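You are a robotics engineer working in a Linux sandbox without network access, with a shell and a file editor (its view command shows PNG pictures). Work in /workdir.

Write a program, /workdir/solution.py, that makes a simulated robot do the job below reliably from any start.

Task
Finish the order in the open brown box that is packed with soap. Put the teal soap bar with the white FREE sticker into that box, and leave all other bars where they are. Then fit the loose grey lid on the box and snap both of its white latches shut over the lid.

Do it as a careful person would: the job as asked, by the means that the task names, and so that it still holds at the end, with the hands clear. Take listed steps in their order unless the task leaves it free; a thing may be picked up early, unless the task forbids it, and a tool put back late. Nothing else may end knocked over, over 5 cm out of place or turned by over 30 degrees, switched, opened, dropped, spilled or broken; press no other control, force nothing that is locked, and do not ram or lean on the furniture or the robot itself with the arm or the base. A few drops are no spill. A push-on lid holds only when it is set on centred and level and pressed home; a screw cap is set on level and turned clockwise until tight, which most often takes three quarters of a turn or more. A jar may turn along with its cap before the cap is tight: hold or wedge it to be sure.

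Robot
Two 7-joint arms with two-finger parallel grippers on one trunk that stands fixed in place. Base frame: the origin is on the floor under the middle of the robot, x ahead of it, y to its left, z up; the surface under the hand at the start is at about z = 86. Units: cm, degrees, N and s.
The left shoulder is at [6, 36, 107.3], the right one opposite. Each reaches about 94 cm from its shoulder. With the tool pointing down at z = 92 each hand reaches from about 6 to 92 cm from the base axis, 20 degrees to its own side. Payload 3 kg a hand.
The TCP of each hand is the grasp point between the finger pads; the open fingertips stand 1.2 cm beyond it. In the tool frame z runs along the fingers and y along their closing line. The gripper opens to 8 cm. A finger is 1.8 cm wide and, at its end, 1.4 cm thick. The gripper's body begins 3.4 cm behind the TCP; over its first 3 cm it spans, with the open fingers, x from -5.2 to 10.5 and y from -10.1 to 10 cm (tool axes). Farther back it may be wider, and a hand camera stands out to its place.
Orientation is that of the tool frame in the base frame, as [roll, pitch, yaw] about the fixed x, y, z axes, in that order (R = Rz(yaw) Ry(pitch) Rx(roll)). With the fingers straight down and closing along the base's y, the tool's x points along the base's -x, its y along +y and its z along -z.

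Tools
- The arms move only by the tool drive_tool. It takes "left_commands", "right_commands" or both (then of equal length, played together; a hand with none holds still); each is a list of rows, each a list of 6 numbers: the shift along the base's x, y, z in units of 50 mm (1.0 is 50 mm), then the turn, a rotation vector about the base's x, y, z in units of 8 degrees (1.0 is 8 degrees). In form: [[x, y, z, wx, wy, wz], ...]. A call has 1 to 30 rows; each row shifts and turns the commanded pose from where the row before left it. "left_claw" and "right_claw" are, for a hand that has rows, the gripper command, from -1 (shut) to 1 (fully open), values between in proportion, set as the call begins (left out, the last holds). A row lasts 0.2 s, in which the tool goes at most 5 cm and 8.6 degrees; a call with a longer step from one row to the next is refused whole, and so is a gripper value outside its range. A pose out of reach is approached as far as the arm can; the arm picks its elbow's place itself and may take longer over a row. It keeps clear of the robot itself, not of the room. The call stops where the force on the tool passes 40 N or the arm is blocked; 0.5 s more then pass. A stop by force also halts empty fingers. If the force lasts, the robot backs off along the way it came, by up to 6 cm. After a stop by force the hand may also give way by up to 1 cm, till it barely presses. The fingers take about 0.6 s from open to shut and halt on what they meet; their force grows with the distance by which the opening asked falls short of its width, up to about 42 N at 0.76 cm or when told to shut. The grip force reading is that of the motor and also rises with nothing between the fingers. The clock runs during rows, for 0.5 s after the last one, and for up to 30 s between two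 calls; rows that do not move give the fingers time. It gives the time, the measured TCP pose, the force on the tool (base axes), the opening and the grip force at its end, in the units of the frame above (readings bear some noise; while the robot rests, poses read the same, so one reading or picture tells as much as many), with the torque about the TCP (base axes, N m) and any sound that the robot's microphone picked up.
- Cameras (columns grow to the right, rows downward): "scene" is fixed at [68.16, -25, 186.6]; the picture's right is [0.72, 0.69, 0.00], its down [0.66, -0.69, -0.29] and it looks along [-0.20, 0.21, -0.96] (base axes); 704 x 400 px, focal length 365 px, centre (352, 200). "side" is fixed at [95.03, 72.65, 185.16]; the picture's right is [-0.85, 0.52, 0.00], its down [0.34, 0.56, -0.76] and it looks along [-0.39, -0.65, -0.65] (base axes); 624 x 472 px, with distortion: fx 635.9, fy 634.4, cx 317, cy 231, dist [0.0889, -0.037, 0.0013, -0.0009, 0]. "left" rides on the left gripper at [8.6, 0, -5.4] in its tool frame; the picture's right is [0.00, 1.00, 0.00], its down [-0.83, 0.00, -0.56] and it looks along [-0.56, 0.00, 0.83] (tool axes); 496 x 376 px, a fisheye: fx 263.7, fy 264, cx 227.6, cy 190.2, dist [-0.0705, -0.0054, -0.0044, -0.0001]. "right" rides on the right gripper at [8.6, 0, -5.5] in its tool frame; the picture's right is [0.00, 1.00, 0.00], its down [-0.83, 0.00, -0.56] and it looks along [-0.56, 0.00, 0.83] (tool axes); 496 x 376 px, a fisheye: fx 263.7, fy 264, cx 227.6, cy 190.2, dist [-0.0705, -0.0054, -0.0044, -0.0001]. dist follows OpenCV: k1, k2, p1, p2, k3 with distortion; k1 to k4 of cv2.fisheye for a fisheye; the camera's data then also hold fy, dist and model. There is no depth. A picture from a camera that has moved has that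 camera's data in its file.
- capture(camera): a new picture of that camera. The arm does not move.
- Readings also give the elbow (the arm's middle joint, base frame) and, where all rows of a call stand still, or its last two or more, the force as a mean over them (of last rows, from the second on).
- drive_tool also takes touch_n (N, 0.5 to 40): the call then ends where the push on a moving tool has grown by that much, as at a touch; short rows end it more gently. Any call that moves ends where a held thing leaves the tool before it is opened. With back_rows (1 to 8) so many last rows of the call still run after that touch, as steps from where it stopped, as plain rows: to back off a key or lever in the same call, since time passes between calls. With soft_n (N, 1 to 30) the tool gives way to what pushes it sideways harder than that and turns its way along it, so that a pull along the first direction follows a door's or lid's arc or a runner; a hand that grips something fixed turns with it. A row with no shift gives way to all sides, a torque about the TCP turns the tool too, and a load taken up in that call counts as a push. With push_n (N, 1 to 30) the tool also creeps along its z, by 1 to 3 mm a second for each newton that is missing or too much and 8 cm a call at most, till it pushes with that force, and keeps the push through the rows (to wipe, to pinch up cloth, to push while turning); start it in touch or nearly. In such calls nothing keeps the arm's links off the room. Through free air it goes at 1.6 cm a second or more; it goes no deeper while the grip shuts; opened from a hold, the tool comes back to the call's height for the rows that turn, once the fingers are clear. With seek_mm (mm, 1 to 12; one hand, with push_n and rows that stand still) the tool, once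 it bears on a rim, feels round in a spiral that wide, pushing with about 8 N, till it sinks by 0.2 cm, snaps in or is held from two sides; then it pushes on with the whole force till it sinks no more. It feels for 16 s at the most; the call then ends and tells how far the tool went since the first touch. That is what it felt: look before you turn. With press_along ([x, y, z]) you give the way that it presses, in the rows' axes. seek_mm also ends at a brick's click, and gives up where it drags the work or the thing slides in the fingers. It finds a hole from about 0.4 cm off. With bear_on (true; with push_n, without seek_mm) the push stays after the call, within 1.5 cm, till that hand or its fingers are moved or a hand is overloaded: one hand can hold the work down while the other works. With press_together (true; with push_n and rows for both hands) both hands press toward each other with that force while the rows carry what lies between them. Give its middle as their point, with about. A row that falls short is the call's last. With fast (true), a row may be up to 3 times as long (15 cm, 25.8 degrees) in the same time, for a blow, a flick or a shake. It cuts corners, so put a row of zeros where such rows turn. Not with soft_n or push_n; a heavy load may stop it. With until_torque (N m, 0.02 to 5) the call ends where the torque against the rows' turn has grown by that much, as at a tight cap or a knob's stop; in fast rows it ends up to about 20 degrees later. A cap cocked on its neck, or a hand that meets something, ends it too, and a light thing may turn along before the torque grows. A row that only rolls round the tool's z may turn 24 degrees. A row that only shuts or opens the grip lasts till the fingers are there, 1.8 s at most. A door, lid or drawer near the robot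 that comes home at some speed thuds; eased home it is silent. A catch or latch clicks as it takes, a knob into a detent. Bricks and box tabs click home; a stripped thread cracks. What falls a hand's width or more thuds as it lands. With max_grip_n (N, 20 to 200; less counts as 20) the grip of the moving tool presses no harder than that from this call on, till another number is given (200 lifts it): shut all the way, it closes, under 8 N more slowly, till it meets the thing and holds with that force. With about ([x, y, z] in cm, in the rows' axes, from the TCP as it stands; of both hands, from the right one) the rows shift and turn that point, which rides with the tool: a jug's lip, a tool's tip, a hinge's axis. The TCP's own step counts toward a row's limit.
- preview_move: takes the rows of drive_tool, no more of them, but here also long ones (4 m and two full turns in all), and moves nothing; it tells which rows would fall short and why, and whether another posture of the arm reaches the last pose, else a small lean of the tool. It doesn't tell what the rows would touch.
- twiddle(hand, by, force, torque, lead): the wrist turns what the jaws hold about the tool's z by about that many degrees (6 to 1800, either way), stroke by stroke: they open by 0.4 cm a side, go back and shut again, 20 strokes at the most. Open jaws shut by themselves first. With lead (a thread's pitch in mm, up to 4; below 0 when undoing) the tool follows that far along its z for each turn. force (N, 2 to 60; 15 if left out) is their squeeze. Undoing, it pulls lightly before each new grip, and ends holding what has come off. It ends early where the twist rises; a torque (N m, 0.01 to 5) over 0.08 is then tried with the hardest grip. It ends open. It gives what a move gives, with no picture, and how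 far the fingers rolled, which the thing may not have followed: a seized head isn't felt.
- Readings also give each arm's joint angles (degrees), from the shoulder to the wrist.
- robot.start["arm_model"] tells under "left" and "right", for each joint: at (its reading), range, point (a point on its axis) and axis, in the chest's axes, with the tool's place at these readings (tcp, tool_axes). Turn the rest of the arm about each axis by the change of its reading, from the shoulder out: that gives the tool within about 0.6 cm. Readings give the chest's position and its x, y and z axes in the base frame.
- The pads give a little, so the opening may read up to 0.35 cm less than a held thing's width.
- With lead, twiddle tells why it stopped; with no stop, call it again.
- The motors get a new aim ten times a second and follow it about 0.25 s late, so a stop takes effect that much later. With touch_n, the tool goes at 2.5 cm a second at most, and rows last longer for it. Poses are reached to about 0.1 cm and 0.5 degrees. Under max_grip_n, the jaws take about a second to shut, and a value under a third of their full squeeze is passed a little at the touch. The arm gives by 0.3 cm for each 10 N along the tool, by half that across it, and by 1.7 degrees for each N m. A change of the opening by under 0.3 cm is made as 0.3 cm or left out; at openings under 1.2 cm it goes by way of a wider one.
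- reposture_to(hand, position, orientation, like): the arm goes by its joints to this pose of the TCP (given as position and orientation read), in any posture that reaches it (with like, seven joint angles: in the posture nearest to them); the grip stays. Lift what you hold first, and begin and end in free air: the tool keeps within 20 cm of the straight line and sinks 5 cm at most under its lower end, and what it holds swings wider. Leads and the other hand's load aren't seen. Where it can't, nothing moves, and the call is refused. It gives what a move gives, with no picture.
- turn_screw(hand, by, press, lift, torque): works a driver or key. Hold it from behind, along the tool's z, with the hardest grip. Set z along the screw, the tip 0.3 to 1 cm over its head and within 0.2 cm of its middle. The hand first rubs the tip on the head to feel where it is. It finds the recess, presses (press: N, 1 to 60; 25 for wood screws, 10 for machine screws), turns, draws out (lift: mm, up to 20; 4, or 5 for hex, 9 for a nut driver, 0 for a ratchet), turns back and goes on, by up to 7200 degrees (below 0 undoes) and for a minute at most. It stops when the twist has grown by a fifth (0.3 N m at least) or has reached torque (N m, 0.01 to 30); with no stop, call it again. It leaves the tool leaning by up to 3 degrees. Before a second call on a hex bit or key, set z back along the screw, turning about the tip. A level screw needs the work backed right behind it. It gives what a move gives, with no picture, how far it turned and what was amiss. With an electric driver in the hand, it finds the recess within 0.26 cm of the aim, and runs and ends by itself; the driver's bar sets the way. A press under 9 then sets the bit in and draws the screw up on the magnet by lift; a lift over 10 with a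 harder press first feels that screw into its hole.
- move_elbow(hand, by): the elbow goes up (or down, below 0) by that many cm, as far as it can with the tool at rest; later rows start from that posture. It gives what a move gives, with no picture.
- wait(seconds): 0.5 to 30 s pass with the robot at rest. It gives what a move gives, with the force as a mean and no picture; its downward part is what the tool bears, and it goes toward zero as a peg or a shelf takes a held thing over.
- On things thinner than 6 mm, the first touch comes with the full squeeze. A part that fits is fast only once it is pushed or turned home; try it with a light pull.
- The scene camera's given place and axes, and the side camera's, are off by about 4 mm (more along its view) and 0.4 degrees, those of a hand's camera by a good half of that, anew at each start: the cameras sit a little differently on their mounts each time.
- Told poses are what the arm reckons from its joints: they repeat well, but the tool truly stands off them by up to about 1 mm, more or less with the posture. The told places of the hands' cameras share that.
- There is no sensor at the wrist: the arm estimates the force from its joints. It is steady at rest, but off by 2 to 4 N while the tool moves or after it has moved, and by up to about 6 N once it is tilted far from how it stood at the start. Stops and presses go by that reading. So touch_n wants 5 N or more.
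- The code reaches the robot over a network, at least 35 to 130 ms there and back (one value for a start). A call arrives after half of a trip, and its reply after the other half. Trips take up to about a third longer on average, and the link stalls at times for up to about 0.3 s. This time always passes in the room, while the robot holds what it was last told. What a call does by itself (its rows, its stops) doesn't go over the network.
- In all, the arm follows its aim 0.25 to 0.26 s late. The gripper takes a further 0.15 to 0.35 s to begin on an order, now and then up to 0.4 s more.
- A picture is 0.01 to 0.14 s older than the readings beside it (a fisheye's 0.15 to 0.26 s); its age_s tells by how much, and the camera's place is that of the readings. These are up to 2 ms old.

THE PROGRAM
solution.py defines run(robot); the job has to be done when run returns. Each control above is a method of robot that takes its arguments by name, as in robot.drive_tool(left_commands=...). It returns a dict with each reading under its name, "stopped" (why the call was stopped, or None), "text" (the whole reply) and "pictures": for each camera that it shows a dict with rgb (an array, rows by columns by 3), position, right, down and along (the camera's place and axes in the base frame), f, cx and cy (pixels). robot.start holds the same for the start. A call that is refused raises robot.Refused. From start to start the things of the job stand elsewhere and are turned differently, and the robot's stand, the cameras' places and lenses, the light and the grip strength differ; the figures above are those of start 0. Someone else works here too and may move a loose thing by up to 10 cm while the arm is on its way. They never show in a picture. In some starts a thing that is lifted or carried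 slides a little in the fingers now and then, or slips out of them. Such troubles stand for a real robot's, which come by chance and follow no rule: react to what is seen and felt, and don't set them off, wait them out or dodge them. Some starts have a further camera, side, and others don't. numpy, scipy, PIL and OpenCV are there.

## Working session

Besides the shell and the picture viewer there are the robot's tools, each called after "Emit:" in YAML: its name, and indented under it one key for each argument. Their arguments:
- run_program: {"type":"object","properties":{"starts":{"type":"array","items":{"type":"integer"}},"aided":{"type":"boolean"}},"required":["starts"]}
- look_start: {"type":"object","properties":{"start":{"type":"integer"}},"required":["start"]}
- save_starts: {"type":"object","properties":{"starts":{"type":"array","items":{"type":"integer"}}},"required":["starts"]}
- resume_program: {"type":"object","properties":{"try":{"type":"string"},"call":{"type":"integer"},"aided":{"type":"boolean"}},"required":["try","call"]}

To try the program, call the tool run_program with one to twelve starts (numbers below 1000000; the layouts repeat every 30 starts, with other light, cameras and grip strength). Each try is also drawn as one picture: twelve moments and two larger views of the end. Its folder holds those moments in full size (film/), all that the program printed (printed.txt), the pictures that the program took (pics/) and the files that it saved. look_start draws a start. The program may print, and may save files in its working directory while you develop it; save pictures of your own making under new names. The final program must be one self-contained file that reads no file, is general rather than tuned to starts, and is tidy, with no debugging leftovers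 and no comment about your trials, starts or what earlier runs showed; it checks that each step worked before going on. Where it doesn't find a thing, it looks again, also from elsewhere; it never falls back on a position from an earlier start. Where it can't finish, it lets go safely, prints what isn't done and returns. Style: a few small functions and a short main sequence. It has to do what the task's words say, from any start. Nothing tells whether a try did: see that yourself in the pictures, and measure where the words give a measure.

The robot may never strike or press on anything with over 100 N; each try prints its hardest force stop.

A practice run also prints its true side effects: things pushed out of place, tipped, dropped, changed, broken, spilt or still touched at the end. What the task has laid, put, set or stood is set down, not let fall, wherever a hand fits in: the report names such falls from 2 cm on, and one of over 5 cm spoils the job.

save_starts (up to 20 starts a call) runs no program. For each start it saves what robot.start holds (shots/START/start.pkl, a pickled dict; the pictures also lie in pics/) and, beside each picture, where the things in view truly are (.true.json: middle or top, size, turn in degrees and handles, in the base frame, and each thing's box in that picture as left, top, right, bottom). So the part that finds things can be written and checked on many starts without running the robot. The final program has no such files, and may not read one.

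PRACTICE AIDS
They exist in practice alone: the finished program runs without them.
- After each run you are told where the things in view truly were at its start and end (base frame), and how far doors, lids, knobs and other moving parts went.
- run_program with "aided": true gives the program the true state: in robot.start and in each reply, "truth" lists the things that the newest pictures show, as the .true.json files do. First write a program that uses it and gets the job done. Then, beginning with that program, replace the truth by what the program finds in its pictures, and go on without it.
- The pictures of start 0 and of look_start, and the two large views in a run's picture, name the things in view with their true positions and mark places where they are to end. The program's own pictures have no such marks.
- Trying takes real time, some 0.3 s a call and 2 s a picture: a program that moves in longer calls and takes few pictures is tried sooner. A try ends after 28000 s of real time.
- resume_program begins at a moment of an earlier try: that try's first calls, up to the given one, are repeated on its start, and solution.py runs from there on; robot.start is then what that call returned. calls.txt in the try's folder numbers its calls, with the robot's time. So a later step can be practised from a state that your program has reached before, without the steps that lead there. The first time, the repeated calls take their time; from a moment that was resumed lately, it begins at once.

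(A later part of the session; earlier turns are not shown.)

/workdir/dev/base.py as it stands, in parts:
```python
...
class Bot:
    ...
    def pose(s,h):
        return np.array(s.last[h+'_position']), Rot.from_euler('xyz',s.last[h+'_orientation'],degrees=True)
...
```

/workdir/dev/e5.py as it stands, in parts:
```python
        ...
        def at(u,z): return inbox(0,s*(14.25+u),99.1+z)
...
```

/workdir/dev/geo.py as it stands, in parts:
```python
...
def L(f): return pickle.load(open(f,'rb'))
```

View /workdir/view/a.jpg

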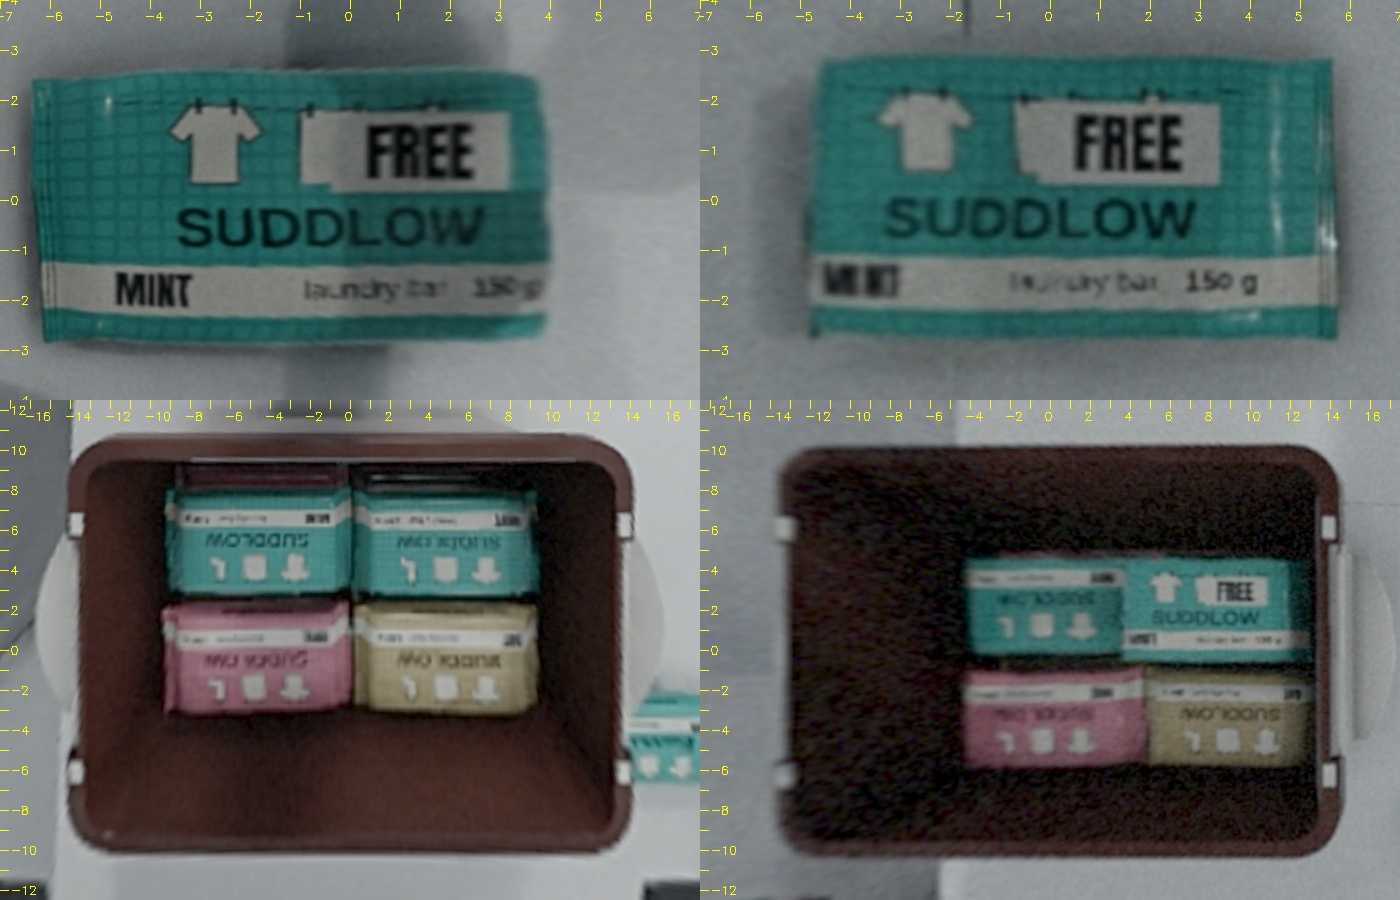

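```bash
cd /workdir; cat > dev/vis.py <<'E'
from collections import namedtuple

import cv2
import numpy as np
from scipy.ndimage import gaussian_filter1d
from scipy.optimize import least_squares
from scipy.spatial.transform import Rotation

TABLE = 86.0
BAR = np.array([11.5, 6.1, 2.1])
BOX_HEIGHT, LID_HEIGHT, RECESS_DEPTH = 14.0, 1.4, 0.8

# A rounded rectangle in a thing's top face (x across, y along). Its wall goes `drop` down and
# `flare` out; the middle `gap` of either end is not part of it.
Outline = namedtuple("Outline", "width length radius drop flare gap")
BOX_RIM = Outline(20.6, 28.3, 2.0, 1.0, 0.2, 14.5)
LID_EDGE = Outline(21.7, 29.4, 2.2, LID_HEIGHT, 0.22, 12.0)
LID_RECESS = Outline(17.7, 25.4, 0.8, 0.0, 0.0, 0.0)


def frame(x=0.0, y=0.0, z=0.0, yaw=0.0, pitch=0.0, roll=0.0):
    matrix = np.eye(4)
    matrix[:3, :3] = Rotation.from_euler("xyz", [roll, pitch, yaw], degrees=True).as_matrix()
    matrix[:3, 3] = x, y, z
    return matrix


def apply(pose, points):
    return np.asarray(points, float) @ pose[:3, :3].T + pose[:3, 3]


def yaw_of(pose):
    return np.degrees(np.arctan2(pose[1, 0], pose[0, 0]))


def project(picture, points):
    """Pixels of base-frame points; those that the camera cannot see fall far outside."""
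    offset = points - picture["position"]
    x, y, z = (offset @ picture[axis] for axis in ("right", "down", "along"))
    radius = np.hypot(x, y) + 1e-9
    angle = np.arctan2(radius, z)
    k = picture.get("dist", np.zeros(4))
    if picture.get("model") == "fisheye":
        size = angle * np.polyval([*k[3::-1], 1], angle ** 2)
    else:
        size = np.tan(np.minimum(angle, 1.2))
        size = size * np.polyval([*k[1::-1], 1], size ** 2)
    pixels = np.stack([picture["cx"] + picture["f"] * size * x / radius,
                       picture["cy"] + picture.get("fy", picture["f"]) * size * y / radius], -1)
    return np.where((angle < 1.08)[..., None], pixels, -1000.0)


def sample(image, pixels):
    pixels = pixels.astype(np.float32)
    return cv2.remap(image, pixels[..., 0], pixels[..., 1], cv2.INTER_LINEAR)


def balanced(picture):
    """The picture's colours, scaled so that the white table reads about (1, 1, 1)."""
    rgb = picture["rgb"].astype(np.float32)
    darkest = rgb.min(2)
    low, high = np.percentile(darkest, [80, 98])
    return rgb / rgb[(darkest >= low) & (darkest <= high)].mean(0)


def top_view(picture, plane, half, step):
    """The plane seen from above: columns along its x, rows along its y, its origin in the middle."""
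    xs, ys = (np.arange(-round(h / step), round(h / step) + 1) * step for h in half)
    grid = np.stack([*np.meshgrid(xs, ys), np.zeros((len(ys), len(xs)))], -1)
    return sample(balanced(picture), project(picture, apply(plane, grid)))


def view_point(view, step, column, row):
    return (column - view.shape[1] // 2) * step, (row - view.shape[0] // 2) * step


def colours(view):
    """Masks of the colours that matter here."""
    red, green, blue = cv2.split(cv2.GaussianBlur(view, (0, 0), 0.8))
    top, bottom = np.max([red, green, blue], 0), np.min([red, green, blue], 0)
    plain = top - bottom < 0.04 + 0.15 * top
    return {"teal": (green > 1.25 * red + 0.05) & (blue > 1.15 * red + 0.04),
            "brown": (red > 1.2 * green + 0.01) & (red > 1.15 * blue) & (top < 0.55),
            "grey": plain & (top > 0.15) & (top < 0.7),
            "white": plain & (top >= 0.7)}


def trace(outline, step=0.4):
    """Points along an outline, with their outward normals."""
    x, y = outline.width / 2 - outline.radius, outline.length / 2 - outline.radius
    points, normals = [], []
    corners = np.array([(x, y), (-x, y), (-x, -y), (x, -y)])
    for quarter, (corner, following) in enumerate(zip(corners, np.roll(corners, -1, 0))):
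        for angle in (quarter + np.linspace(0, 1, int(1.6 * outline.radius / step), endpoint=False)) * np.pi / 2:
            points.append(corner)
            normals.append((np.cos(angle), np.sin(angle)))
        for point in np.linspace(corner, following, int(np.linalg.norm(following - corner) / step), endpoint=False):
            points.append(point)
            normals.append((np.cos((quarter + 1) * np.pi / 2), np.sin((quarter + 1) * np.pi / 2)))
    normals = np.pad(normals, ((0, 0), (0, 1)))
    points = np.pad(points, ((0, 0), (0, 1))) + outline.radius * normals
    keep = np.abs(points[:, 0]) >= outline.gap / 2
    return points[keep], normals[keep]


def log_grey(rgb):
    return np.log(rgb.mean(2) + 0.3)


def search_outline(picture, outline, colour, height):
    """Roughly where a level outline of that colour, darker than what is round it, lies: (score, pose)."""
    step, plane = 0.4, frame(60, 0, height)
    view = top_view(picture, plane, (45, 50), step)
    grey = cv2.GaussianBlur(log_grey(view), (0, 0), 1.0)
    slope = np.array(np.gradient(grey)[::-1])
    slope /= np.linalg.norm(slope, axis=0) + 0.02
    inside = colours(view)[colour].astype(np.float32)
    points, normals = trace(outline, step)
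    middle, best = int(outline.length / step * 0.65), (0.0, plane)
    for yaw in range(-90, 90, 3):
        spots, outward = apply(frame(yaw=yaw), points), apply(frame(yaw=yaw), normals)
        score = 0
        for image, inset, weight in ((slope[0], 0, outward[:, 0]), (slope[1], 0, outward[:, 1]), (inside, 0.6, 1)):
            kernel = np.zeros((2 * middle + 1,) * 2, np.float32)
            cells = np.round((spots - inset * outward) / step).astype(int) + middle
            np.add.at(kernel, (cells[:, 1], cells[:, 0]), weight / len(points) / 2)
            score = score + cv2.filter2D(image, -1, kernel, borderType=cv2.BORDER_CONSTANT)
        _, peak, _, place = cv2.minMaxLoc(score)
        if peak > best[0]:
            best = peak, plane @ frame(*view_point(view, step, *place), yaw=yaw)
    return best


def silhouette(outlines, pose, eye):
    """The points of the outlines that form edges when seen from the eye, with their tangents."""
    eye, found = apply(np.linalg.inv(pose), eye), []
    for outline in outlines:
        points, normals = trace(outline)
        sight = eye - points
        wall_seen = outline.drop * (sight * normals).sum(1) + outline.flare * sight[:, 2] > 0
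        points = points + wall_seen[:, None] * (outline.flare * normals - [0, 0, outline.drop])
        found.append(np.hstack([points, np.cross([0, 0, 1], normals)]))
    return np.hsplit(np.vstack(found), 2)


def fit_outlines(picture, outlines, pose, slack, reaches=(8, 4, 2.5, 2)):
    """Pull the outlines onto the picture's edges. `slack` tells how far each of the six parts of the
    pose may be off. Gives the share of the outlines that found an edge, and the pose."""
    grey = cv2.GaussianBlur(log_grey(balanced(picture)), (0, 0), 0.7)
    change = np.zeros(6)
    for reach in reaches:
        now = pose @ frame(*change)
        points, tangents = silhouette(outlines, now, picture["position"])
        pixels = project(picture, apply(now, points))
        along = project(picture, apply(now, points + 0.05 * tangents)) - pixels
        outward = along[:, ::-1] * [-1, 1] / (np.linalg.norm(along, axis=1, keepdims=True) + 1e-9)
        steps = np.arange(-reach - 0.5, reach + 0.6, 0.1)
        profiles = sample(grey, pixels[:, None] + steps[:, None] * outward[:, None])
        rise = gaussian_filter1d(profiles[:, 10:] - profiles[:, :-10], 1.5, axis=0)
        peak = rise.argmax(1)
        good = (rise.max(1) > 0.015) & (peak > 0) & (peak < rise.shape[1] - 1) & (profiles.min(1) != 0)
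        edges = pixels + steps[peak + 5, None] * outward

        def misses(trial):
            return ((project(picture, apply(pose @ frame(*trial), points)) - edges) * outward).sum(1)[good]

        for _ in range(4):
            weights = 1 / np.hypot(1, misses(change) / (reach / 4))
            change = least_squares(lambda trial: np.append(weights * misses(trial), 3 * trial / slack),
                                   change, method="lm").x
    return np.sum(np.abs(misses(change)) < 1) / len(points), pose @ frame(*change)


def sticker_pattern(step):
    """The white label with FREE on it, as a top view shows it."""
    fine = 0.02
    label = np.ones((round(1.6 / fine), round(3.4 / fine)), np.float32)
    stem, top, waist, foot = [(0, 1), (0, -1)], [(0, 1), (1, 1)], [(0, 0), (1, 0)], [(0, -1), (1, -1)]
    bowl = [(0, 1), (1, 0.85), (1, 0.15), (0.3, 0), (1, -0.2), (1, -1)]
    for left, strokes in ((-0.99, [stem, top, waist]), (-0.45, [stem, bowl]),
                          (0.2, [stem, top, waist, foot]), (0.74, [stem, top, waist, foot])):
        lines = [((np.array(stroke) * [0.3, 0.48] + [left + 1.7, 0.8]) / fine).astype(np.int32) for stroke in strokes]
        cv2.polylines(label, lines, False, 0.0, round(0.17 / fine))
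    return cv2.GaussianBlur(cv2.resize(label, None, fx=fine / step, fy=fine / step, interpolation=cv2.INTER_AREA),
                            (0, 0), 0.08 / step)


def sticker_score(picture, bar):
    """How well the best spot of the bar's upper face matches the FREE sticker, up to 1."""
    step = 0.06
    pattern = sticker_pattern(step)
    views = (top_view(picture, bar @ frame(z=BAR[2] / 2, yaw=yaw), BAR[:2] / 2, step)[..., 1]
             for yaw in (-4, 0, 4, 176, 180, 184))
    return max(cv2.matchTemplate(view, pattern, cv2.TM_CCOEFF_NORMED).max() for view in views)


def teal_bars(picture, plane, half):
    """The poses of the whole, single teal bars whose middles lie in the plane."""
    step = 0.15
    view = top_view(picture, plane, half, step)
    mask = cv2.morphologyEx(colours(view)["teal"].astype(np.uint8), cv2.MORPH_CLOSE, np.ones((3, 3)))
    bars = []
    for contour in cv2.findContours(mask, cv2.RETR_EXTERNAL, cv2.CHAIN_APPROX_SIMPLE)[0]:
        if cv2.contourArea(contour) * step ** 2 > 15:
            bars.append(contour)
    return bars
E
python3 - <<'E'
import sys,time,glob; sys.path.insert(0,'dev')
from vis import *
from geo import L
def T(p,n):
    for t in p['truth']:
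        if t['name']==n: return t
np.set_printoptions(precision=2,suppress=True)
box={1:(73.7,-3.27),3:(63.7,-13.26),4:(73.7,-13.27),13:(63.7,-3.27)}
for s in (1,3,4,13):
    R=f'runs/007_start{s}/'
    for pat in ['survey_right','survey_left','survey_scene','box_right','boxwatch_right','boxtop_left','lidlook_left']:
        p=L(glob.glob(R+'*_'+pat+'.pkl')[0]); t=time.time()
        sc,P=search_outline(p,BOX_RIM,'brown',100); t1=time.time()
        q,Q=fit_outlines(p,[BOX_RIM],P,np.array([2,2,0.01,5,0.01,0.01]))
        print(s,pat,'box %.2f'%sc,P[:2,3]-box[s],'%.1f'%yaw_of(P),'fit %.2f'%q,Q[:2,3]-box[s],'%.2f'%yaw_of(Q),'t %.2f %.2f'%(t1-t,time.time()-t1))
    lid=np.array(box[s])+[-24.7,3.27]
    for pat in ['survey_right','survey_left','survey_scene','lidlook_right']:
        p=L(glob.glob(R+'*_'+pat+'.pkl')[0])
        sc,P=search_outline(p,LID_EDGE,'grey',87.1); P[2,3]=87.4
        q,Q=fit_outlines(p,[LID_EDGE,LID_RECESS],P,np.array([2,2,0.01,5,0.01,0.01]))
        print(s,pat,'lid %.2f'%sc,P[:2,3]-lid,'%.1f'%yaw_of(P),'fit %.2f'%q,Q[:2,3]-lid,'%.2f'%yaw_of(Q))
E
```

```text
1 survey_right box 0.78 [-0.9  -0.33] 0.0 fit 0.93 [-0.34 -0.07] 2.24 t 0.80 0.11
1 survey_left box 0.56 [-1.7   0.87] 6.0 fit 0.68 [-0.8  -0.14] 3.08 t 0.88 0.12
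1 survey_scene box 0.96 [-0.1   0.47] 3.0 fit 1.00 [0.26 0.61] 2.11 t 0.89 0.14
1 box_right box 0.93 [-0.1   0.07] 3.0 fit 0.94 [-0.08 -0.01] 2.20 t 0.91 0.09
1 boxwatch_right box 0.83 [-0.1  -0.73] 3.0 fit 0.92 [0.05 0.07] 2.02 t 0.82 0.07
1 boxtop_left box 0.94 [-0.5   0.47] 3.0 fit 0.88 [-0.31  0.13] 2.16 t 0.66 0.07
1 lidlook_left box 0.90 [-0.1   0.47] 0.0 fit 0.83 [-0.21  0.26] 2.01 t 0.81 0.06
1 survey_right lid 0.91 [-0.2  0. ] 0.0 fit 0.86 [-0.12 -0.01] 0.02
1 survey_left lid 0.92 [-0.6 -0.4] 0.0 fit 0.81 [-0.65 -0.2 ] 0.08
1 survey_scene lid 0.89 [0.2 0.4] 0.0 fit 0.63 [-0.03  0.99] -0.62
1 lidlook_right lid 0.92 [0.2 0. ] 0.0 fit 0.89 [0.   0.06] -0.12
3 survey_right box 0.95 [-0.5  -0.34] 3.0 fit 0.96 [-0.48 -0.15] 2.27 t 0.89 0.11
3 survey_left box 0.63 [-0.9   1.26] 0.0 fit 0.62 [-0.23  0.46] 1.54 t 0.87 0.12
3 survey_scene box 0.52 [-0.1   0.86] 0.0 fit 0.57 [-0.    0.64] 1.84 t 1.02 0.13
3 box_right box 0.96 [-0.5  -0.34] 3.0 fit 0.94 [-0.45 -0.12] 2.13 t 0.87 0.14
3 boxwatch_right box 0.80 [-0.1  -1.54] 3.0 fit 0.84 [ 0.09 -0.51] 2.03 t 0.83 0.11
3 boxtop_left box 0.92 [-0.1   0.46] 3.0 fit 0.86 [0.1  0.17] 2.17 t 0.84 0.10
3 lidlook_left box 0.92 [-0.1   0.46] 3.0 fit 0.85 [0.08 0.17] 2.09 t 0.69 0.10
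3 survey_right lid 0.91 [ 1.   -0.41] 0.0 fit 0.37 [ 1.31 -0.28] 0.34
3 survey_left lid 0.89 [1.4  0.79] 0.0 fit 0.69 [-0.05  0.39] -0.25
3 survey_scene lid 0.61 [-0.6   0.39] -3.0 fit 0.51 [-0.67  0.72] -0.12
3 lidlook_right lid 0.92 [ 0.2  -0.41] 0.0 fit 0.71 [ 0.03 -0.56] -0.07
4 survey_right box 0.74 [-0.9   0.07] 0.0 fit 0.67 [ 0.   -0.43] 2.04 t 0.78 0.11
4 survey_left box 0.64 [-0.5   0.87] 3.0 fit 0.68 [-0.15  0.38] 2.20 t 0.93 0.14
4 survey_scene box 0.97 [-0.1   0.07] 3.0 fit 1.00 [-0.13  0.07] 2.57 t 0.79 0.14
4 box_right box 0.95 [-0.1  -0.33] 3.0 fit 0.71 [-0.17 -0.18] 2.35 t 0.84 0.11
4 boxwatch_right box 0.87 [ 0.3  -0.73] 0.0 fit 0.98 [ 0.35 -0.11] 1.62 t 0.92 0.11
4 boxtop_left box 0.85 [-0.1   0.47] 3.0 fit 0.84 [ 0.02 -0.01] 2.51 t 0.95 0.15
4 lidlook_left box 0.94 [-0.1   0.47] 3.0 fit 0.86 [ 0.08 -0.06] 2.40 t 0.85 0.11
4 survey_right lid 0.92 [ 0.2 -0.4] 0.0 fit 0.45 [-0.09 -0.33] -0.23
4 survey_left lid 0.93 [0.2 0.4] 0.0 fit 0.83 [0.16 0.38] 0.16
4 survey_scene lid 0.68 [1.4 0.4] 0.0 fit 0.51 [1.39 0.04] -0.21
4 lidlook_right lid 0.89 [ 1.4 -0.8] 0.0 fit 0.54 [0.55 0.  ] -0.46
13 survey_right box 0.82 [-0.1  -0.33] 3.0 fit 0.81 [ 0.07 -0.15] 1.98 t 0.84 0.09
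13 survey_left box 0.75 [-0.9   0.07] 3.0 fit 0.68 [-0.45 -0.24] 2.28 t 0.82 0.10
13 survey_scene box 0.78 [-0.1   0.47] 3.0 fit 0.83 [-0.14  0.4 ] 2.09 t 0.84 0.10
13 box_right box 0.95 [-0.1   0.07] 3.0 fit 0.54 [0.12 0.16] 2.55 t 0.80 0.11
13 boxwatch_right box 0.75 [-0.1  -1.13] 0.0 fit 0.85 [ 0.19 -0.07] 1.64 t 0.84 0.09
13 boxtop_left box 0.95 [-0.5   0.07] 3.0 fit 0.60 [-0.63  0.27] 2.20 t 0.85 0.15
13 lidlook_left box 0.94 [-0.5   0.87] 3.0 fit 0.84 [-0.45  0.36] 1.90 t 0.81 0.09
13 survey_right lid 0.79 [ 0.6 -1.2] 0.0 fit 0.37 [ 0.14 -1.49] -0.87
13 survey_left lid 0.87 [0.2 0. ] 3.0 fit 0.52 [-0.24 -0.22] 0.18
13 survey_scene lid 0.68 [ -5.4 -36.8] -72.0 fit 0.28 [ -5.26 -37.34] -71.04
13 lidlook_right lid 0.92 [ 0.2 -0.4] 0.0 fit 0.65 [-0.03 -0.01] -0.05
```

```bash
cd /workdir && ls && ls dev runs | head -80 && cat dev/vis.py
```

```text
dev
pics
runs
shots
solution.py
start0
view
dev:
base.py
e1.py
e2.py
e3.py
e4.py
e5.py
geo.py
sheet.py
vis.py

runs:
003_start0
004_start0
005_start0
006_start0
007_start1
007_start13
007_start3
007_start4
from collections import namedtuple

import cv2
import numpy as np
from scipy.ndimage import gaussian_filter1d
from scipy.optimize import least_squares
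from scipy.spatial.transform import Rotation

TABLE = 86.0
BAR = np.array([11.5, 6.1, 2.1])
BOX_HEIGHT, LID_HEIGHT, RECESS_DEPTH = 14.0, 1.4, 0.8

# A rounded rectangle in a thing's top face (x across, y along). Its wall goes `drop` down and
# `flare` out; the middle `gap` of either end is not part of it.
Outline = namedtuple("Outline", "width length radius drop flare gap")
BOX_RIM = Outline(20.6, 28.3, 2.0, 1.0, 0.2, 14.5)
LID_EDGE = Outline(21.7, 29.4, 2.2, LID_HEIGHT, 0.22, 12.0)
LID_RECESS = Outline(17.7, 25.4, 0.8, 0.0, 0.0, 0.0)


def frame(x=0.0, y=0.0, z=0.0, yaw=0.0, pitch=0.0, roll=0.0):
    matrix = np.eye(4)
    matrix[:3, :3] = Rotation.from_euler("xyz", [roll, pitch, yaw], degrees=True).as_matrix()
    matrix[:3, 3] = x, y, z
    return matrix


def apply(pose, points):
    return np.asarray(points, float) @ pose[:3, :3].T + pose[:3, 3]


def yaw_of(pose):
    return np.degrees(np.arctan2(pose[1, 0], pose[0, 0]))


def project(picture, points):
    """Pixels of base-frame points; those that the camera cannot see fall far outside."""
    offset = points - picture["position"]
    x, y, z = (offset @ picture[axis] for axis in ("right", "down", "along"))
    radius = np.hypot(x, y) + 1e-9
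    angle = np.arctan2(radius, z)
    k = picture.get("dist", np.zeros(4))
    if picture.get("model") == "fisheye":
        size = angle * np.polyval([*k[3::-1], 1], angle ** 2)
    else:
        size = np.tan(np.minimum(angle, 1.2))
        size = size * np.polyval([*k[1::-1], 1], size ** 2)
    pixels = np.stack([picture["cx"] + picture["f"] * size * x / radius,
                       picture["cy"] + picture.get("fy", picture["f"]) * size * y / radius], -1)
    return np.where((angle < 1.08)[..., None], pixels, -1000.0)


def sample(image, pixels):
    pixels = pixels.astype(np.float32)
    return cv2.remap(image, pixels[..., 0], pixels[..., 1], cv2.INTER_LINEAR)


def balanced(picture):
    """The picture's colours, scaled so that the white table reads about (1, 1, 1)."""
    rgb = picture["rgb"].astype(np.float32)
    darkest = rgb.min(2)
    low, high = np.percentile(darkest, [80, 98])
    return rgb / rgb[(darkest >= low) & (darkest <= high)].mean(0)


def top_view(picture, plane, half, step):
    """The plane seen from above: columns along its x, rows along its y, its origin in the middle."""
    xs, ys = (np.arange(-round(h / step), round(h / step) + 1) * step for h in half)
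    grid = np.stack([*np.meshgrid(xs, ys), np.zeros((len(ys), len(xs)))], -1)
    return sample(balanced(picture), project(picture, apply(plane, grid)))


def view_point(view, step, column, row):
    return (column - view.shape[1] // 2) * step, (row - view.shape[0] // 2) * step


def colours(view):
    """Masks of the colours that matter here."""
    red, green, blue = cv2.split(cv2.GaussianBlur(view, (0, 0), 0.8))
    top, bottom = np.max([red, green, blue], 0), np.min([red, green, blue], 0)
    plain = top - bottom < 0.04 + 0.15 * top
    return {"teal": (green > 1.25 * red + 0.05) & (blue > 1.15 * red + 0.04),
            "brown": (red > 1.2 * green + 0.01) & (red > 1.15 * blue) & (top < 0.55),
            "grey": plain & (top > 0.15) & (top < 0.7),
            "white": plain & (top >= 0.7)}


def trace(outline, step=0.4):
    """Points along an outline, with their outward normals."""
    x, y = outline.width / 2 - outline.radius, outline.length / 2 - outline.radius
    points, normals = [], []
    corners = np.array([(x, y), (-x, y), (-x, -y), (x, -y)])
    for quarter, (corner, following) in enumerate(zip(corners, np.roll(corners, -1, 0))):
        for angle in (quarter + np.linspace(0, 1, int(1.6 * outline.radius / step), endpoint=False)) * np.pi / 2:
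            points.append(corner)
            normals.append((np.cos(angle), np.sin(angle)))
        for point in np.linspace(corner, following, int(np.linalg.norm(following - corner) / step), endpoint=False):
            points.append(point)
            normals.append((np.cos((quarter + 1) * np.pi / 2), np.sin((quarter + 1) * np.pi / 2)))
    normals = np.pad(normals, ((0, 0), (0, 1)))
    points = np.pad(points, ((0, 0), (0, 1))) + outline.radius * normals
    keep = np.abs(points[:, 0]) >= outline.gap / 2
    return points[keep], normals[keep]


def log_grey(rgb):
    return np.log(rgb.mean(2) + 0.3)


def search_outline(picture, outline, colour, height):
    """Roughly where a level outline of that colour, darker than what is round it, lies: (score, pose)."""
    step, plane = 0.4, frame(60, 0, height)
    view = top_view(picture, plane, (45, 50), step)
    grey = cv2.GaussianBlur(log_grey(view), (0, 0), 1.0)
    slope = np.array(np.gradient(grey)[::-1])
    slope /= np.linalg.norm(slope, axis=0) + 0.02
    inside = colours(view)[colour].astype(np.float32)
    points, normals = trace(outline, step)
    middle, best = int(outline.length / step * 0.65), (0.0, plane)
    for yaw in range(-90, 90, 3):
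        spots, outward = apply(frame(yaw=yaw), points), apply(frame(yaw=yaw), normals)
        score = 0
        for image, inset, weight in ((slope[0], 0, outward[:, 0]), (slope[1], 0, outward[:, 1]), (inside, 0.6, 1)):
            kernel = np.zeros((2 * middle + 1,) * 2, np.float32)
            cells = np.round((spots - inset * outward) / step).astype(int) + middle
            np.add.at(kernel, (cells[:, 1], cells[:, 0]), weight / len(points) / 2)
            score = score + cv2.filter2D(image, -1, kernel, borderType=cv2.BORDER_CONSTANT)
        _, peak, _, place = cv2.minMaxLoc(score)
        if peak > best[0]:
            best = peak, plane @ frame(*view_point(view, step, *place), yaw=yaw)
    return best


def silhouette(outlines, pose, eye):
    """The points of the outlines that form edges when seen from the eye, with their tangents."""
    eye, found = apply(np.linalg.inv(pose), eye), []
    for outline in outlines:
        points, normals = trace(outline)
        sight = eye - points
        wall_seen = outline.drop * (sight * normals).sum(1) + outline.flare * sight[:, 2] > 0
        points = points + wall_seen[:, None] * (outline.flare * normals - [0, 0, outline.drop])
        found.append(np.hstack([points, np.cross([0, 0, 1], normals)]))
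    return np.hsplit(np.vstack(found), 2)


def fit_outlines(picture, outlines, pose, slack, reaches=(8, 4, 2.5, 2)):
    """Pull the outlines onto the picture's edges. `slack` tells how far each of the six parts of the
    pose may be off. Gives the share of the outlines that found an edge, and the pose."""
    grey = cv2.GaussianBlur(log_grey(balanced(picture)), (0, 0), 0.7)
    change = np.zeros(6)
    for reach in reaches:
        now = pose @ frame(*change)
        points, tangents = silhouette(outlines, now, picture["position"])
        pixels = project(picture, apply(now, points))
        along = project(picture, apply(now, points + 0.05 * tangents)) - pixels
        outward = along[:, ::-1] * [-1, 1] / (np.linalg.norm(along, axis=1, keepdims=True) + 1e-9)
        steps = np.arange(-reach - 0.5, reach + 0.6, 0.1)
        profiles = sample(grey, pixels[:, None] + steps[:, None] * outward[:, None])
        rise = gaussian_filter1d(profiles[:, 10:] - profiles[:, :-10], 1.5, axis=0)
        peak = rise.argmax(1)
        good = (rise.max(1) > 0.015) & (peak > 0) & (peak < rise.shape[1] - 1) & (profiles.min(1) != 0)
        edges = pixels + steps[peak + 5, None] * outward

        def misses(trial):
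            return ((project(picture, apply(pose @ frame(*trial), points)) - edges) * outward).sum(1)[good]

        for _ in range(4):
            weights = 1 / np.hypot(1, misses(change) / (reach / 4))
            change = least_squares(lambda trial: np.append(weights * misses(trial), 3 * trial / slack),
                                   change, method="lm").x
    return np.sum(np.abs(misses(change)) < 1) / len(points), pose @ frame(*change)


def sticker_pattern(step):
    """The white label with FREE on it, as a top view shows it."""
    fine = 0.02
    label = np.ones((round(1.6 / fine), round(3.4 / fine)), np.float32)
    stem, top, waist, foot = [(0, 1), (0, -1)], [(0, 1), (1, 1)], [(0, 0), (1, 0)], [(0, -1), (1, -1)]
    bowl = [(0, 1), (1, 0.85), (1, 0.15), (0.3, 0), (1, -0.2), (1, -1)]
    for left, strokes in ((-0.99, [stem, top, waist]), (-0.45, [stem, bowl]),
                          (0.2, [stem, top, waist, foot]), (0.74, [stem, top, waist, foot])):
        lines = [((np.array(stroke) * [0.3, 0.48] + [left + 1.7, 0.8]) / fine).astype(np.int32) for stroke in strokes]
        cv2.polylines(label, lines, False, 0.0, round(0.17 / fine))
    return cv2.GaussianBlur(cv2.resize(label, None, fx=fine / step, fy=fine / step, interpolation=cv2.INTER_AREA),
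                            (0, 0), 0.08 / step)


def sticker_score(picture, bar):
    """How well the best spot of the bar's upper face matches the FREE sticker, up to 1."""
    step = 0.06
    pattern = sticker_pattern(step)
    views = (top_view(picture, bar @ frame(z=BAR[2] / 2, yaw=yaw), BAR[:2] / 2, step)[..., 1]
             for yaw in (-4, 0, 4, 176, 180, 184))
    return max(cv2.matchTemplate(view, pattern, cv2.TM_CCOEFF_NORMED).max() for view in views)


def teal_bars(picture, plane, half):
    """The poses of the whole, single teal bars whose middles lie in the plane."""
    step = 0.15
    view = top_view(picture, plane, half, step)
    mask = cv2.morphologyEx(colours(view)["teal"].astype(np.uint8), cv2.MORPH_CLOSE, np.ones((3, 3)))
    bars = []
    for contour in cv2.findContours(mask, cv2.RETR_EXTERNAL, cv2.CHAIN_APPROX_SIMPLE)[0]:
        if cv2.contourArea(contour) * step ** 2 > 15:
            bars.append(contour)
    return bars
```

```bash
cd /workdir && cat dev/base.py && cat dev/e5.py && cat dev/geo.py && cat dev/sheet.py && nproc && free -g
```

```text
import numpy as np, cv2, pickle
from scipy.spatial.transform import Rotation as Rot

def down(yaw=0., pitch=0., roll=0.):
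    return Rot.from_euler('z',yaw,degrees=True)*Rot.from_euler('y',pitch,degrees=True)*Rot.from_euler('x',roll,degrees=True)*Rot.from_euler('xyz',[180,0,180],degrees=True)

class Bot:
    def __init__(s, robot):
        s.r=robot; s.last=robot.start; s.n=0; s.log=[]
    def pose(s,h):
        return np.array(s.last[h+'_position']), Rot.from_euler('xyz',s.last[h+'_orientation'],degrees=True)
    def show(s,tag,hs):
        r=s.last
        for h in hs:
            print(tag,h,'t',r['clock'],r[h+'_position'],r[h+'_orientation'],'F',r[h+'_wrist_force'],'T',r[h+'_torque'],'op',r[h+'_opening'],r[h+'_grip_force'],'stop',(r['stopped'] or '')[:70], [l for l in r['text'].split('\n') if not l.startswith(('left','right','clock','chest','stopped'))])
    def move(s,tag='',step=4.0,turn=7.,claw=None,**kw):
        goals={h:kw.pop(h) for h in('left','right') if h in kw}
        d={}
        n=1
        for h,(p,R) in goals.items():
            p0,R0=s.pose(h)
            dp=np.array(p,float)-p0 if p is not None else np.zeros(3)
            dr=(R*R0.inv()).as_rotvec(degrees=True) if R is not None else np.zeros(3)
            d[h]=(dp,dr); n=max(n,int(np.ceil(np.linalg.norm(dp)/step)),int(np.ceil(np.linalg.norm(dr)/turn)))
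        n=min(n,30)
        a={h+'_commands':[[*map(float,dp/n/5),*map(float,dr/n/8)]]*n for h,(dp,dr) in d.items()}
        if claw is not None:
            for h in goals: a[h+'_claw']=claw
        s.last=s.r.drive_tool(**a,**kw); s.show(tag,goals); return s.last
    def rows(s,tag,hs,**kw):
        s.last=s.r.drive_tool(**kw); s.show(tag,hs); return s.last
    def snap(s,cam,name):
        r=s.r.capture(camera=cam); p=r['pictures'][cam]
        pickle.dump(dict(p,truth=r.get('truth')),open(name+'.pkl','wb'))
        return p
    def truth(s,name,r=None):
        for t in (r or s.last).get('truth',[]):
            if t['name']==name: return t
def cam_at(pos,R):
    return (np.array(pos,float)-R.apply([8.6,0,-5.4]),R)
K={}
def upd(b,cams,name):
    got=set()
    for cam in cams:
        b.snap(cam,f'{b.n:02d}_{name}_{cam}')
        for t in pickle.load(open(f'{b.n:02d}_{name}_{cam}.pkl','rb'))['truth']:
            if t['name']!='soap bar': K[t['name']]=t; got.add(t['name'])
    b.n+=1
    print('  >',name,'|',' | '.join(f"{n[:9]} {K[n]['centre']} {K[n].get('yaw',K[n].get('now'))} {K[n].get('tilt','')}" for n in sorted(got)))
def Z(a): return Rot.from_euler('z',a,degrees=True)
def run(robot):
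    b=Bot(robot)
    for t in robot.start['truth']: K[t['name']]=t
    b.move('survey',left=([48,24,123],down(0,15)),right=([48,-14,123],down(0,15)))
    upd(b,['left','right','scene'],'survey')
    box=K['storage box']; B=np.array([*box['centre'][:2],0]); by=box['yaw']+90.2
    if 'box lid' not in K: K['box lid']=dict(centre=list(B+[-24.7,3.3,86.7]),yaw=-90)
    def inbox(x,y,z): return B+Z(by).apply([x,y,z])
    b.move('look box',left=([45,32,118],down(0)),right=(inbox(-10,0,120),down(by)))
    upd(b,['right'],'box')
    for z in (10,4.5):
        bar=K['stickered soap bar']; c=np.array(bar['centre']); yaw=(bar['yaw']+120)%180-120
        b.move('over',left=(c+[0,0,z],down(yaw)))
        upd(b,['left','side'],'hover')
    for k in range(3):
        bar=K['stickered soap bar']
        if np.linalg.norm(bar['centre']-c)<0.3: break
        c=np.array(bar['centre']); yaw=(bar['yaw']+120)%180-120
        b.move('over',left=(c+[0,0,4.5],down(yaw)))
        upd(b,['left','side'],'hover')
    b.move('dn',left=(c+[0,0,0.9],down(yaw)),touch_n=8,step=0.5)
    b.rows('shut',['left'],left_commands=[[0]*6],left_claw=-1)
    b.move('right away',right=(inbox(-12,-22,120),down(by+90,-15)))
    upd(b,['right'],'boxwatch')
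    b.move('up',left=([c[0],c[1],104],None),step=2.5)
    upd(b,['left','side'],'held')
    R=down(by-90)
    b.move('tobox',left=(inbox(-2,7,103.5),R),step=2.5)
    upd(b,['left','right'],'overbox')
    b.move('in',left=(inbox(-2,5.8,98.5),R),step=2)
    b.move('touch',left=(inbox(-2,5.8,95.5),R),touch_n=6,step=0.3)
    b.rows('open',['left'],left_commands=[[0]*6],left_claw=0.8)
    b.move('up',left=(inbox(-2,7,101),R))
    b.move('up',left=(inbox(-5,10,112),R))
    upd(b,['left','right'],'placed')
    b.move('top',left=(inbox(-3,3,122),down(by-90,0)),right=(inbox(-25,-22,120),down(by+90)),claw=1)
    upd(b,['left'],'boxtop')
    lid=K['box lid']; L=np.array([*lid['centre'][:2],0]); ly=(lid['yaw']+180)%180-90
    b.move('watch',left=(inbox(2,16,122),down(by-90,-15)),right=(L+Z(ly).apply([-3,-3,110]),down(ly+90)))
    upd(b,['left','right','scene'],'lidlook')
    for k in range(3):
        lid=K['box lid']; L=np.array([*lid['centre'][:2],0]); ly=(lid['yaw']+180)%180-90
        g=L+Z(ly).apply([-9.9,0,0])
        b.move('over rim',right=(g+[0,0,91],down(ly+90)),claw=0.2)
        upd(b,['right','scene','side'],'lidhover')
        if np.linalg.norm(K['box lid']['centre'][:2]-L[:2])<0.3: break
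    b.move('dn',right=(g+[0,0,87.9],down(ly+90)),step=0.5,touch_n=8)
    b.rows('shut',['right'],right_commands=[[0]*6],right_claw=-1)
    b.move('up',right=(g+[0,0,104],down(ly+90)),step=2)
    upd(b,['right','left','side'],'lidup')
    R=down(by+90)
    b.move('carry',right=(inbox(-9.9,0,103.5),R),step=2)
    upd(b,['right','left','side'],'lidover')
    b.move('touch',right=(inbox(-9.9,0,100),R),step=0.3,touch_n=8)
    b.rows('open',['right'],right_commands=[[0]*6],right_claw=0)
    b.move('up',right=(inbox(-9.9,0,106),R),step=2)
    b.move('away',right=(inbox(-2,-20,118),down(by+90,-15)),claw=1)
    upd(b,['right','left'],'lidon')
    for h,s in (('left',1),('right',-1)):
        R=down(by-90*s,-45)
        def at(u,z): return inbox(0,s*(14.25+u),99.1+z)
        b.move('pre',**{h:(at(7,5),R)},claw=-1)
        b.move('pre',**{h:(at(6,-2.5),R)})
        print('elbow',b.last[h+'_elbow'],b.last[h+'_joint angles'])
        for u,z in [(2.9,-2.5),(2.9,2),(1.5,3.3),(-1,3.3),(-1,2.4)]:
            b.move(f'sweep {u} {z}',**{h:(at(u,z),R)},step=0.5,touch_n=15)
        b.move('off',**{h:(at(2,8),R)})
        b.move('watch',**{h:(inbox(0,s*16,122),down(by-90*s,-15))},claw=1)
        upd(b,['left','right'],'latched')
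import numpy as np, cv2, pickle
def project(p, X):
    d=np.asarray(X,float)-p['position']
    x,y,z=d@p['right'],d@p['down'],d@p['along']
    k=p.get('dist')
    if p.get('model')=='fisheye':
        r=np.hypot(x,y)+1e-9; t=np.arctan2(r,z)
        s=t*(1+k[0]*t**2+k[1]*t**4+k[2]*t**6+k[3]*t**8)/r
        u,v=x*s,y*s; bad=t>1.2
    else:
        zz=np.maximum(z,1e-3); u,v=x/zz,y/zz; bad=z<1
        if k is not None:
            r2=u*u+v*v; s=1+k[0]*r2+k[1]*r2**2+k[4]*r2**3
            u,v=u*s+2*k[2]*u*v+k[3]*(r2+2*u*u), v*s+k[2]*(r2+2*v*v)+2*k[3]*u*v; bad|=r2>1.2
    U=np.stack([p['cx']+p['f']*u,p['cy']+p.get('fy',p['f'])*v],-1)
    U[bad]=-1000
    return U
def ray(p,uv):
    uv=np.asarray(uv,float).reshape(-1,1,2)
    K=np.array([[p['f'],0,p['cx']],[0,p.get('fy',p['f']),p['cy']],[0,0,1.]])
    if p.get('model')=='fisheye': n=cv2.fisheye.undistortPoints(uv,K,np.array(p['dist']))
    else: n=cv2.undistortPoints(uv,K,p.get('dist'))
    n=n.reshape(-1,2)
    return n[:,:1]*p['right']+n[:,1:]*p['down']+p['along']
def onplane(p,uv,z):
    d=ray(p,uv); return p['position']+d*((z-p['position'][2])/d[:,2:])
def ortho(p,z,x0,x1,y0,y1,res=0.05,grid=True):
    xs=np.arange(x0,x1,res); ys=np.arange(y0,y1,res)
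    X,Y=np.meshgrid(xs,ys,indexing='ij')
    U=project(p,np.stack([X,Y,np.full_like(X,z)],-1)).astype(np.float32)
    im=cv2.remap(p['rgb'][:,:,::-1].copy(),U[...,0],U[...,1],cv2.INTER_CUBIC)
    if grid:
        for x in range(int(np.ceil(x0)),int(x1)+1):
            r=int(round((x-x0)/res)); cv2.line(im,(0,r),(14 if x%5==0 else 6,r),(0,255,255))
            if x%5==0: cv2.putText(im,str(x),(16,r+4),0,0.4,(0,255,255))
        for y in range(int(np.ceil(y0)),int(y1)+1):
            c=int(round((y-y0)/res)); cv2.line(im,(c,0),(c,14 if y%5==0 else 6),(0,255,255))
            if y%5==0: cv2.putText(im,str(y),(c-8,26),0,0.4,(0,255,255))
    return im
def L(f): return pickle.load(open(f,'rb'))
import sys,pickle,cv2,numpy as np
out=sys.argv[1]; sc=float(sys.argv[2]); cols=int(sys.argv[3]); ims=[]
for f in sys.argv[4:]:
    im=pickle.load(open(f,'rb'))['rgb'][:,:,::-1].copy() if f.endswith('pkl') else cv2.imread(f)
    im=cv2.resize(im,None,fx=sc,fy=sc,interpolation=cv2.INTER_CUBIC if sc>1 else cv2.INTER_AREA)
    cv2.putText(im,'/'.join(f.split('/')[-3:])[-34:],(5,14),0,0.45,(0,255,255),1); ims.append(im)
H=max(i.shape[0] for i in ims);W=max(i.shape[1] for i in ims)
ims=[cv2.copyMakeBorder(i,0,H-i.shape[0],0,W-i.shape[1],0) for i in ims]
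while len(ims)%cols: ims.append(ims[0]*0)
cv2.imwrite(out,np.vstack([np.hstack(ims[k:k+cols]) for k in range(0,len(ims),cols)]))
2
               total        used        free      shared  buff/cache   available
Mem:               3           0           3           0           0           3
Swap:              0           0           0
```

```bash
cd /workdir && ls runs/007_start3 && python dev/sheet.py view/a.jpg 1 3 runs/007_start3/00_survey_left.pkl runs/007_start3/00_survey_right.pkl runs/007_start3/00_survey_scene.pkl runs/007_start3/0[2-4]_hover_left.pkl runs/007_start3/*held_left.pkl runs/007_start3/*overbox_right.pkl runs/007_start3/*placed_left.pkl
```

```text
00_survey_left.pkl
00_survey_right.pkl
00_survey_scene.pkl
01_box_right.pkl
02_hover_left.pkl
02_hover_side.pkl
03_hover_left.pkl
03_hover_side.pkl
04_hover_left.pkl
04_hover_side.pkl
05_boxwatch_right.pkl
06_held_left.pkl
06_held_side.pkl
07_overbox_left.pkl
07_overbox_right.pkl
08_placed_left.pkl
08_placed_right.pkl
09_boxtop_left.pkl
10_lidlook_left.pkl
10_lidlook_right.pkl
10_lidlook_scene.pkl
11_lidhover_right.pkl
11_lidhover_scene.pkl
11_lidhover_side.pkl
12_lidup_left.pkl
12_lidup_right.pkl
12_lidup_side.pkl
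13_lidover_left.pkl
13_lidover_right.pkl
13_lidover_side.pkl
14_lidon_left.pkl
14_lidon_right.pkl
15_latched_left.pkl
15_latched_right.pkl
16_latched_left.pkl
16_latched_right.pkl
calls.txt
film
film.png
pics
printed.txt
solution.py
```

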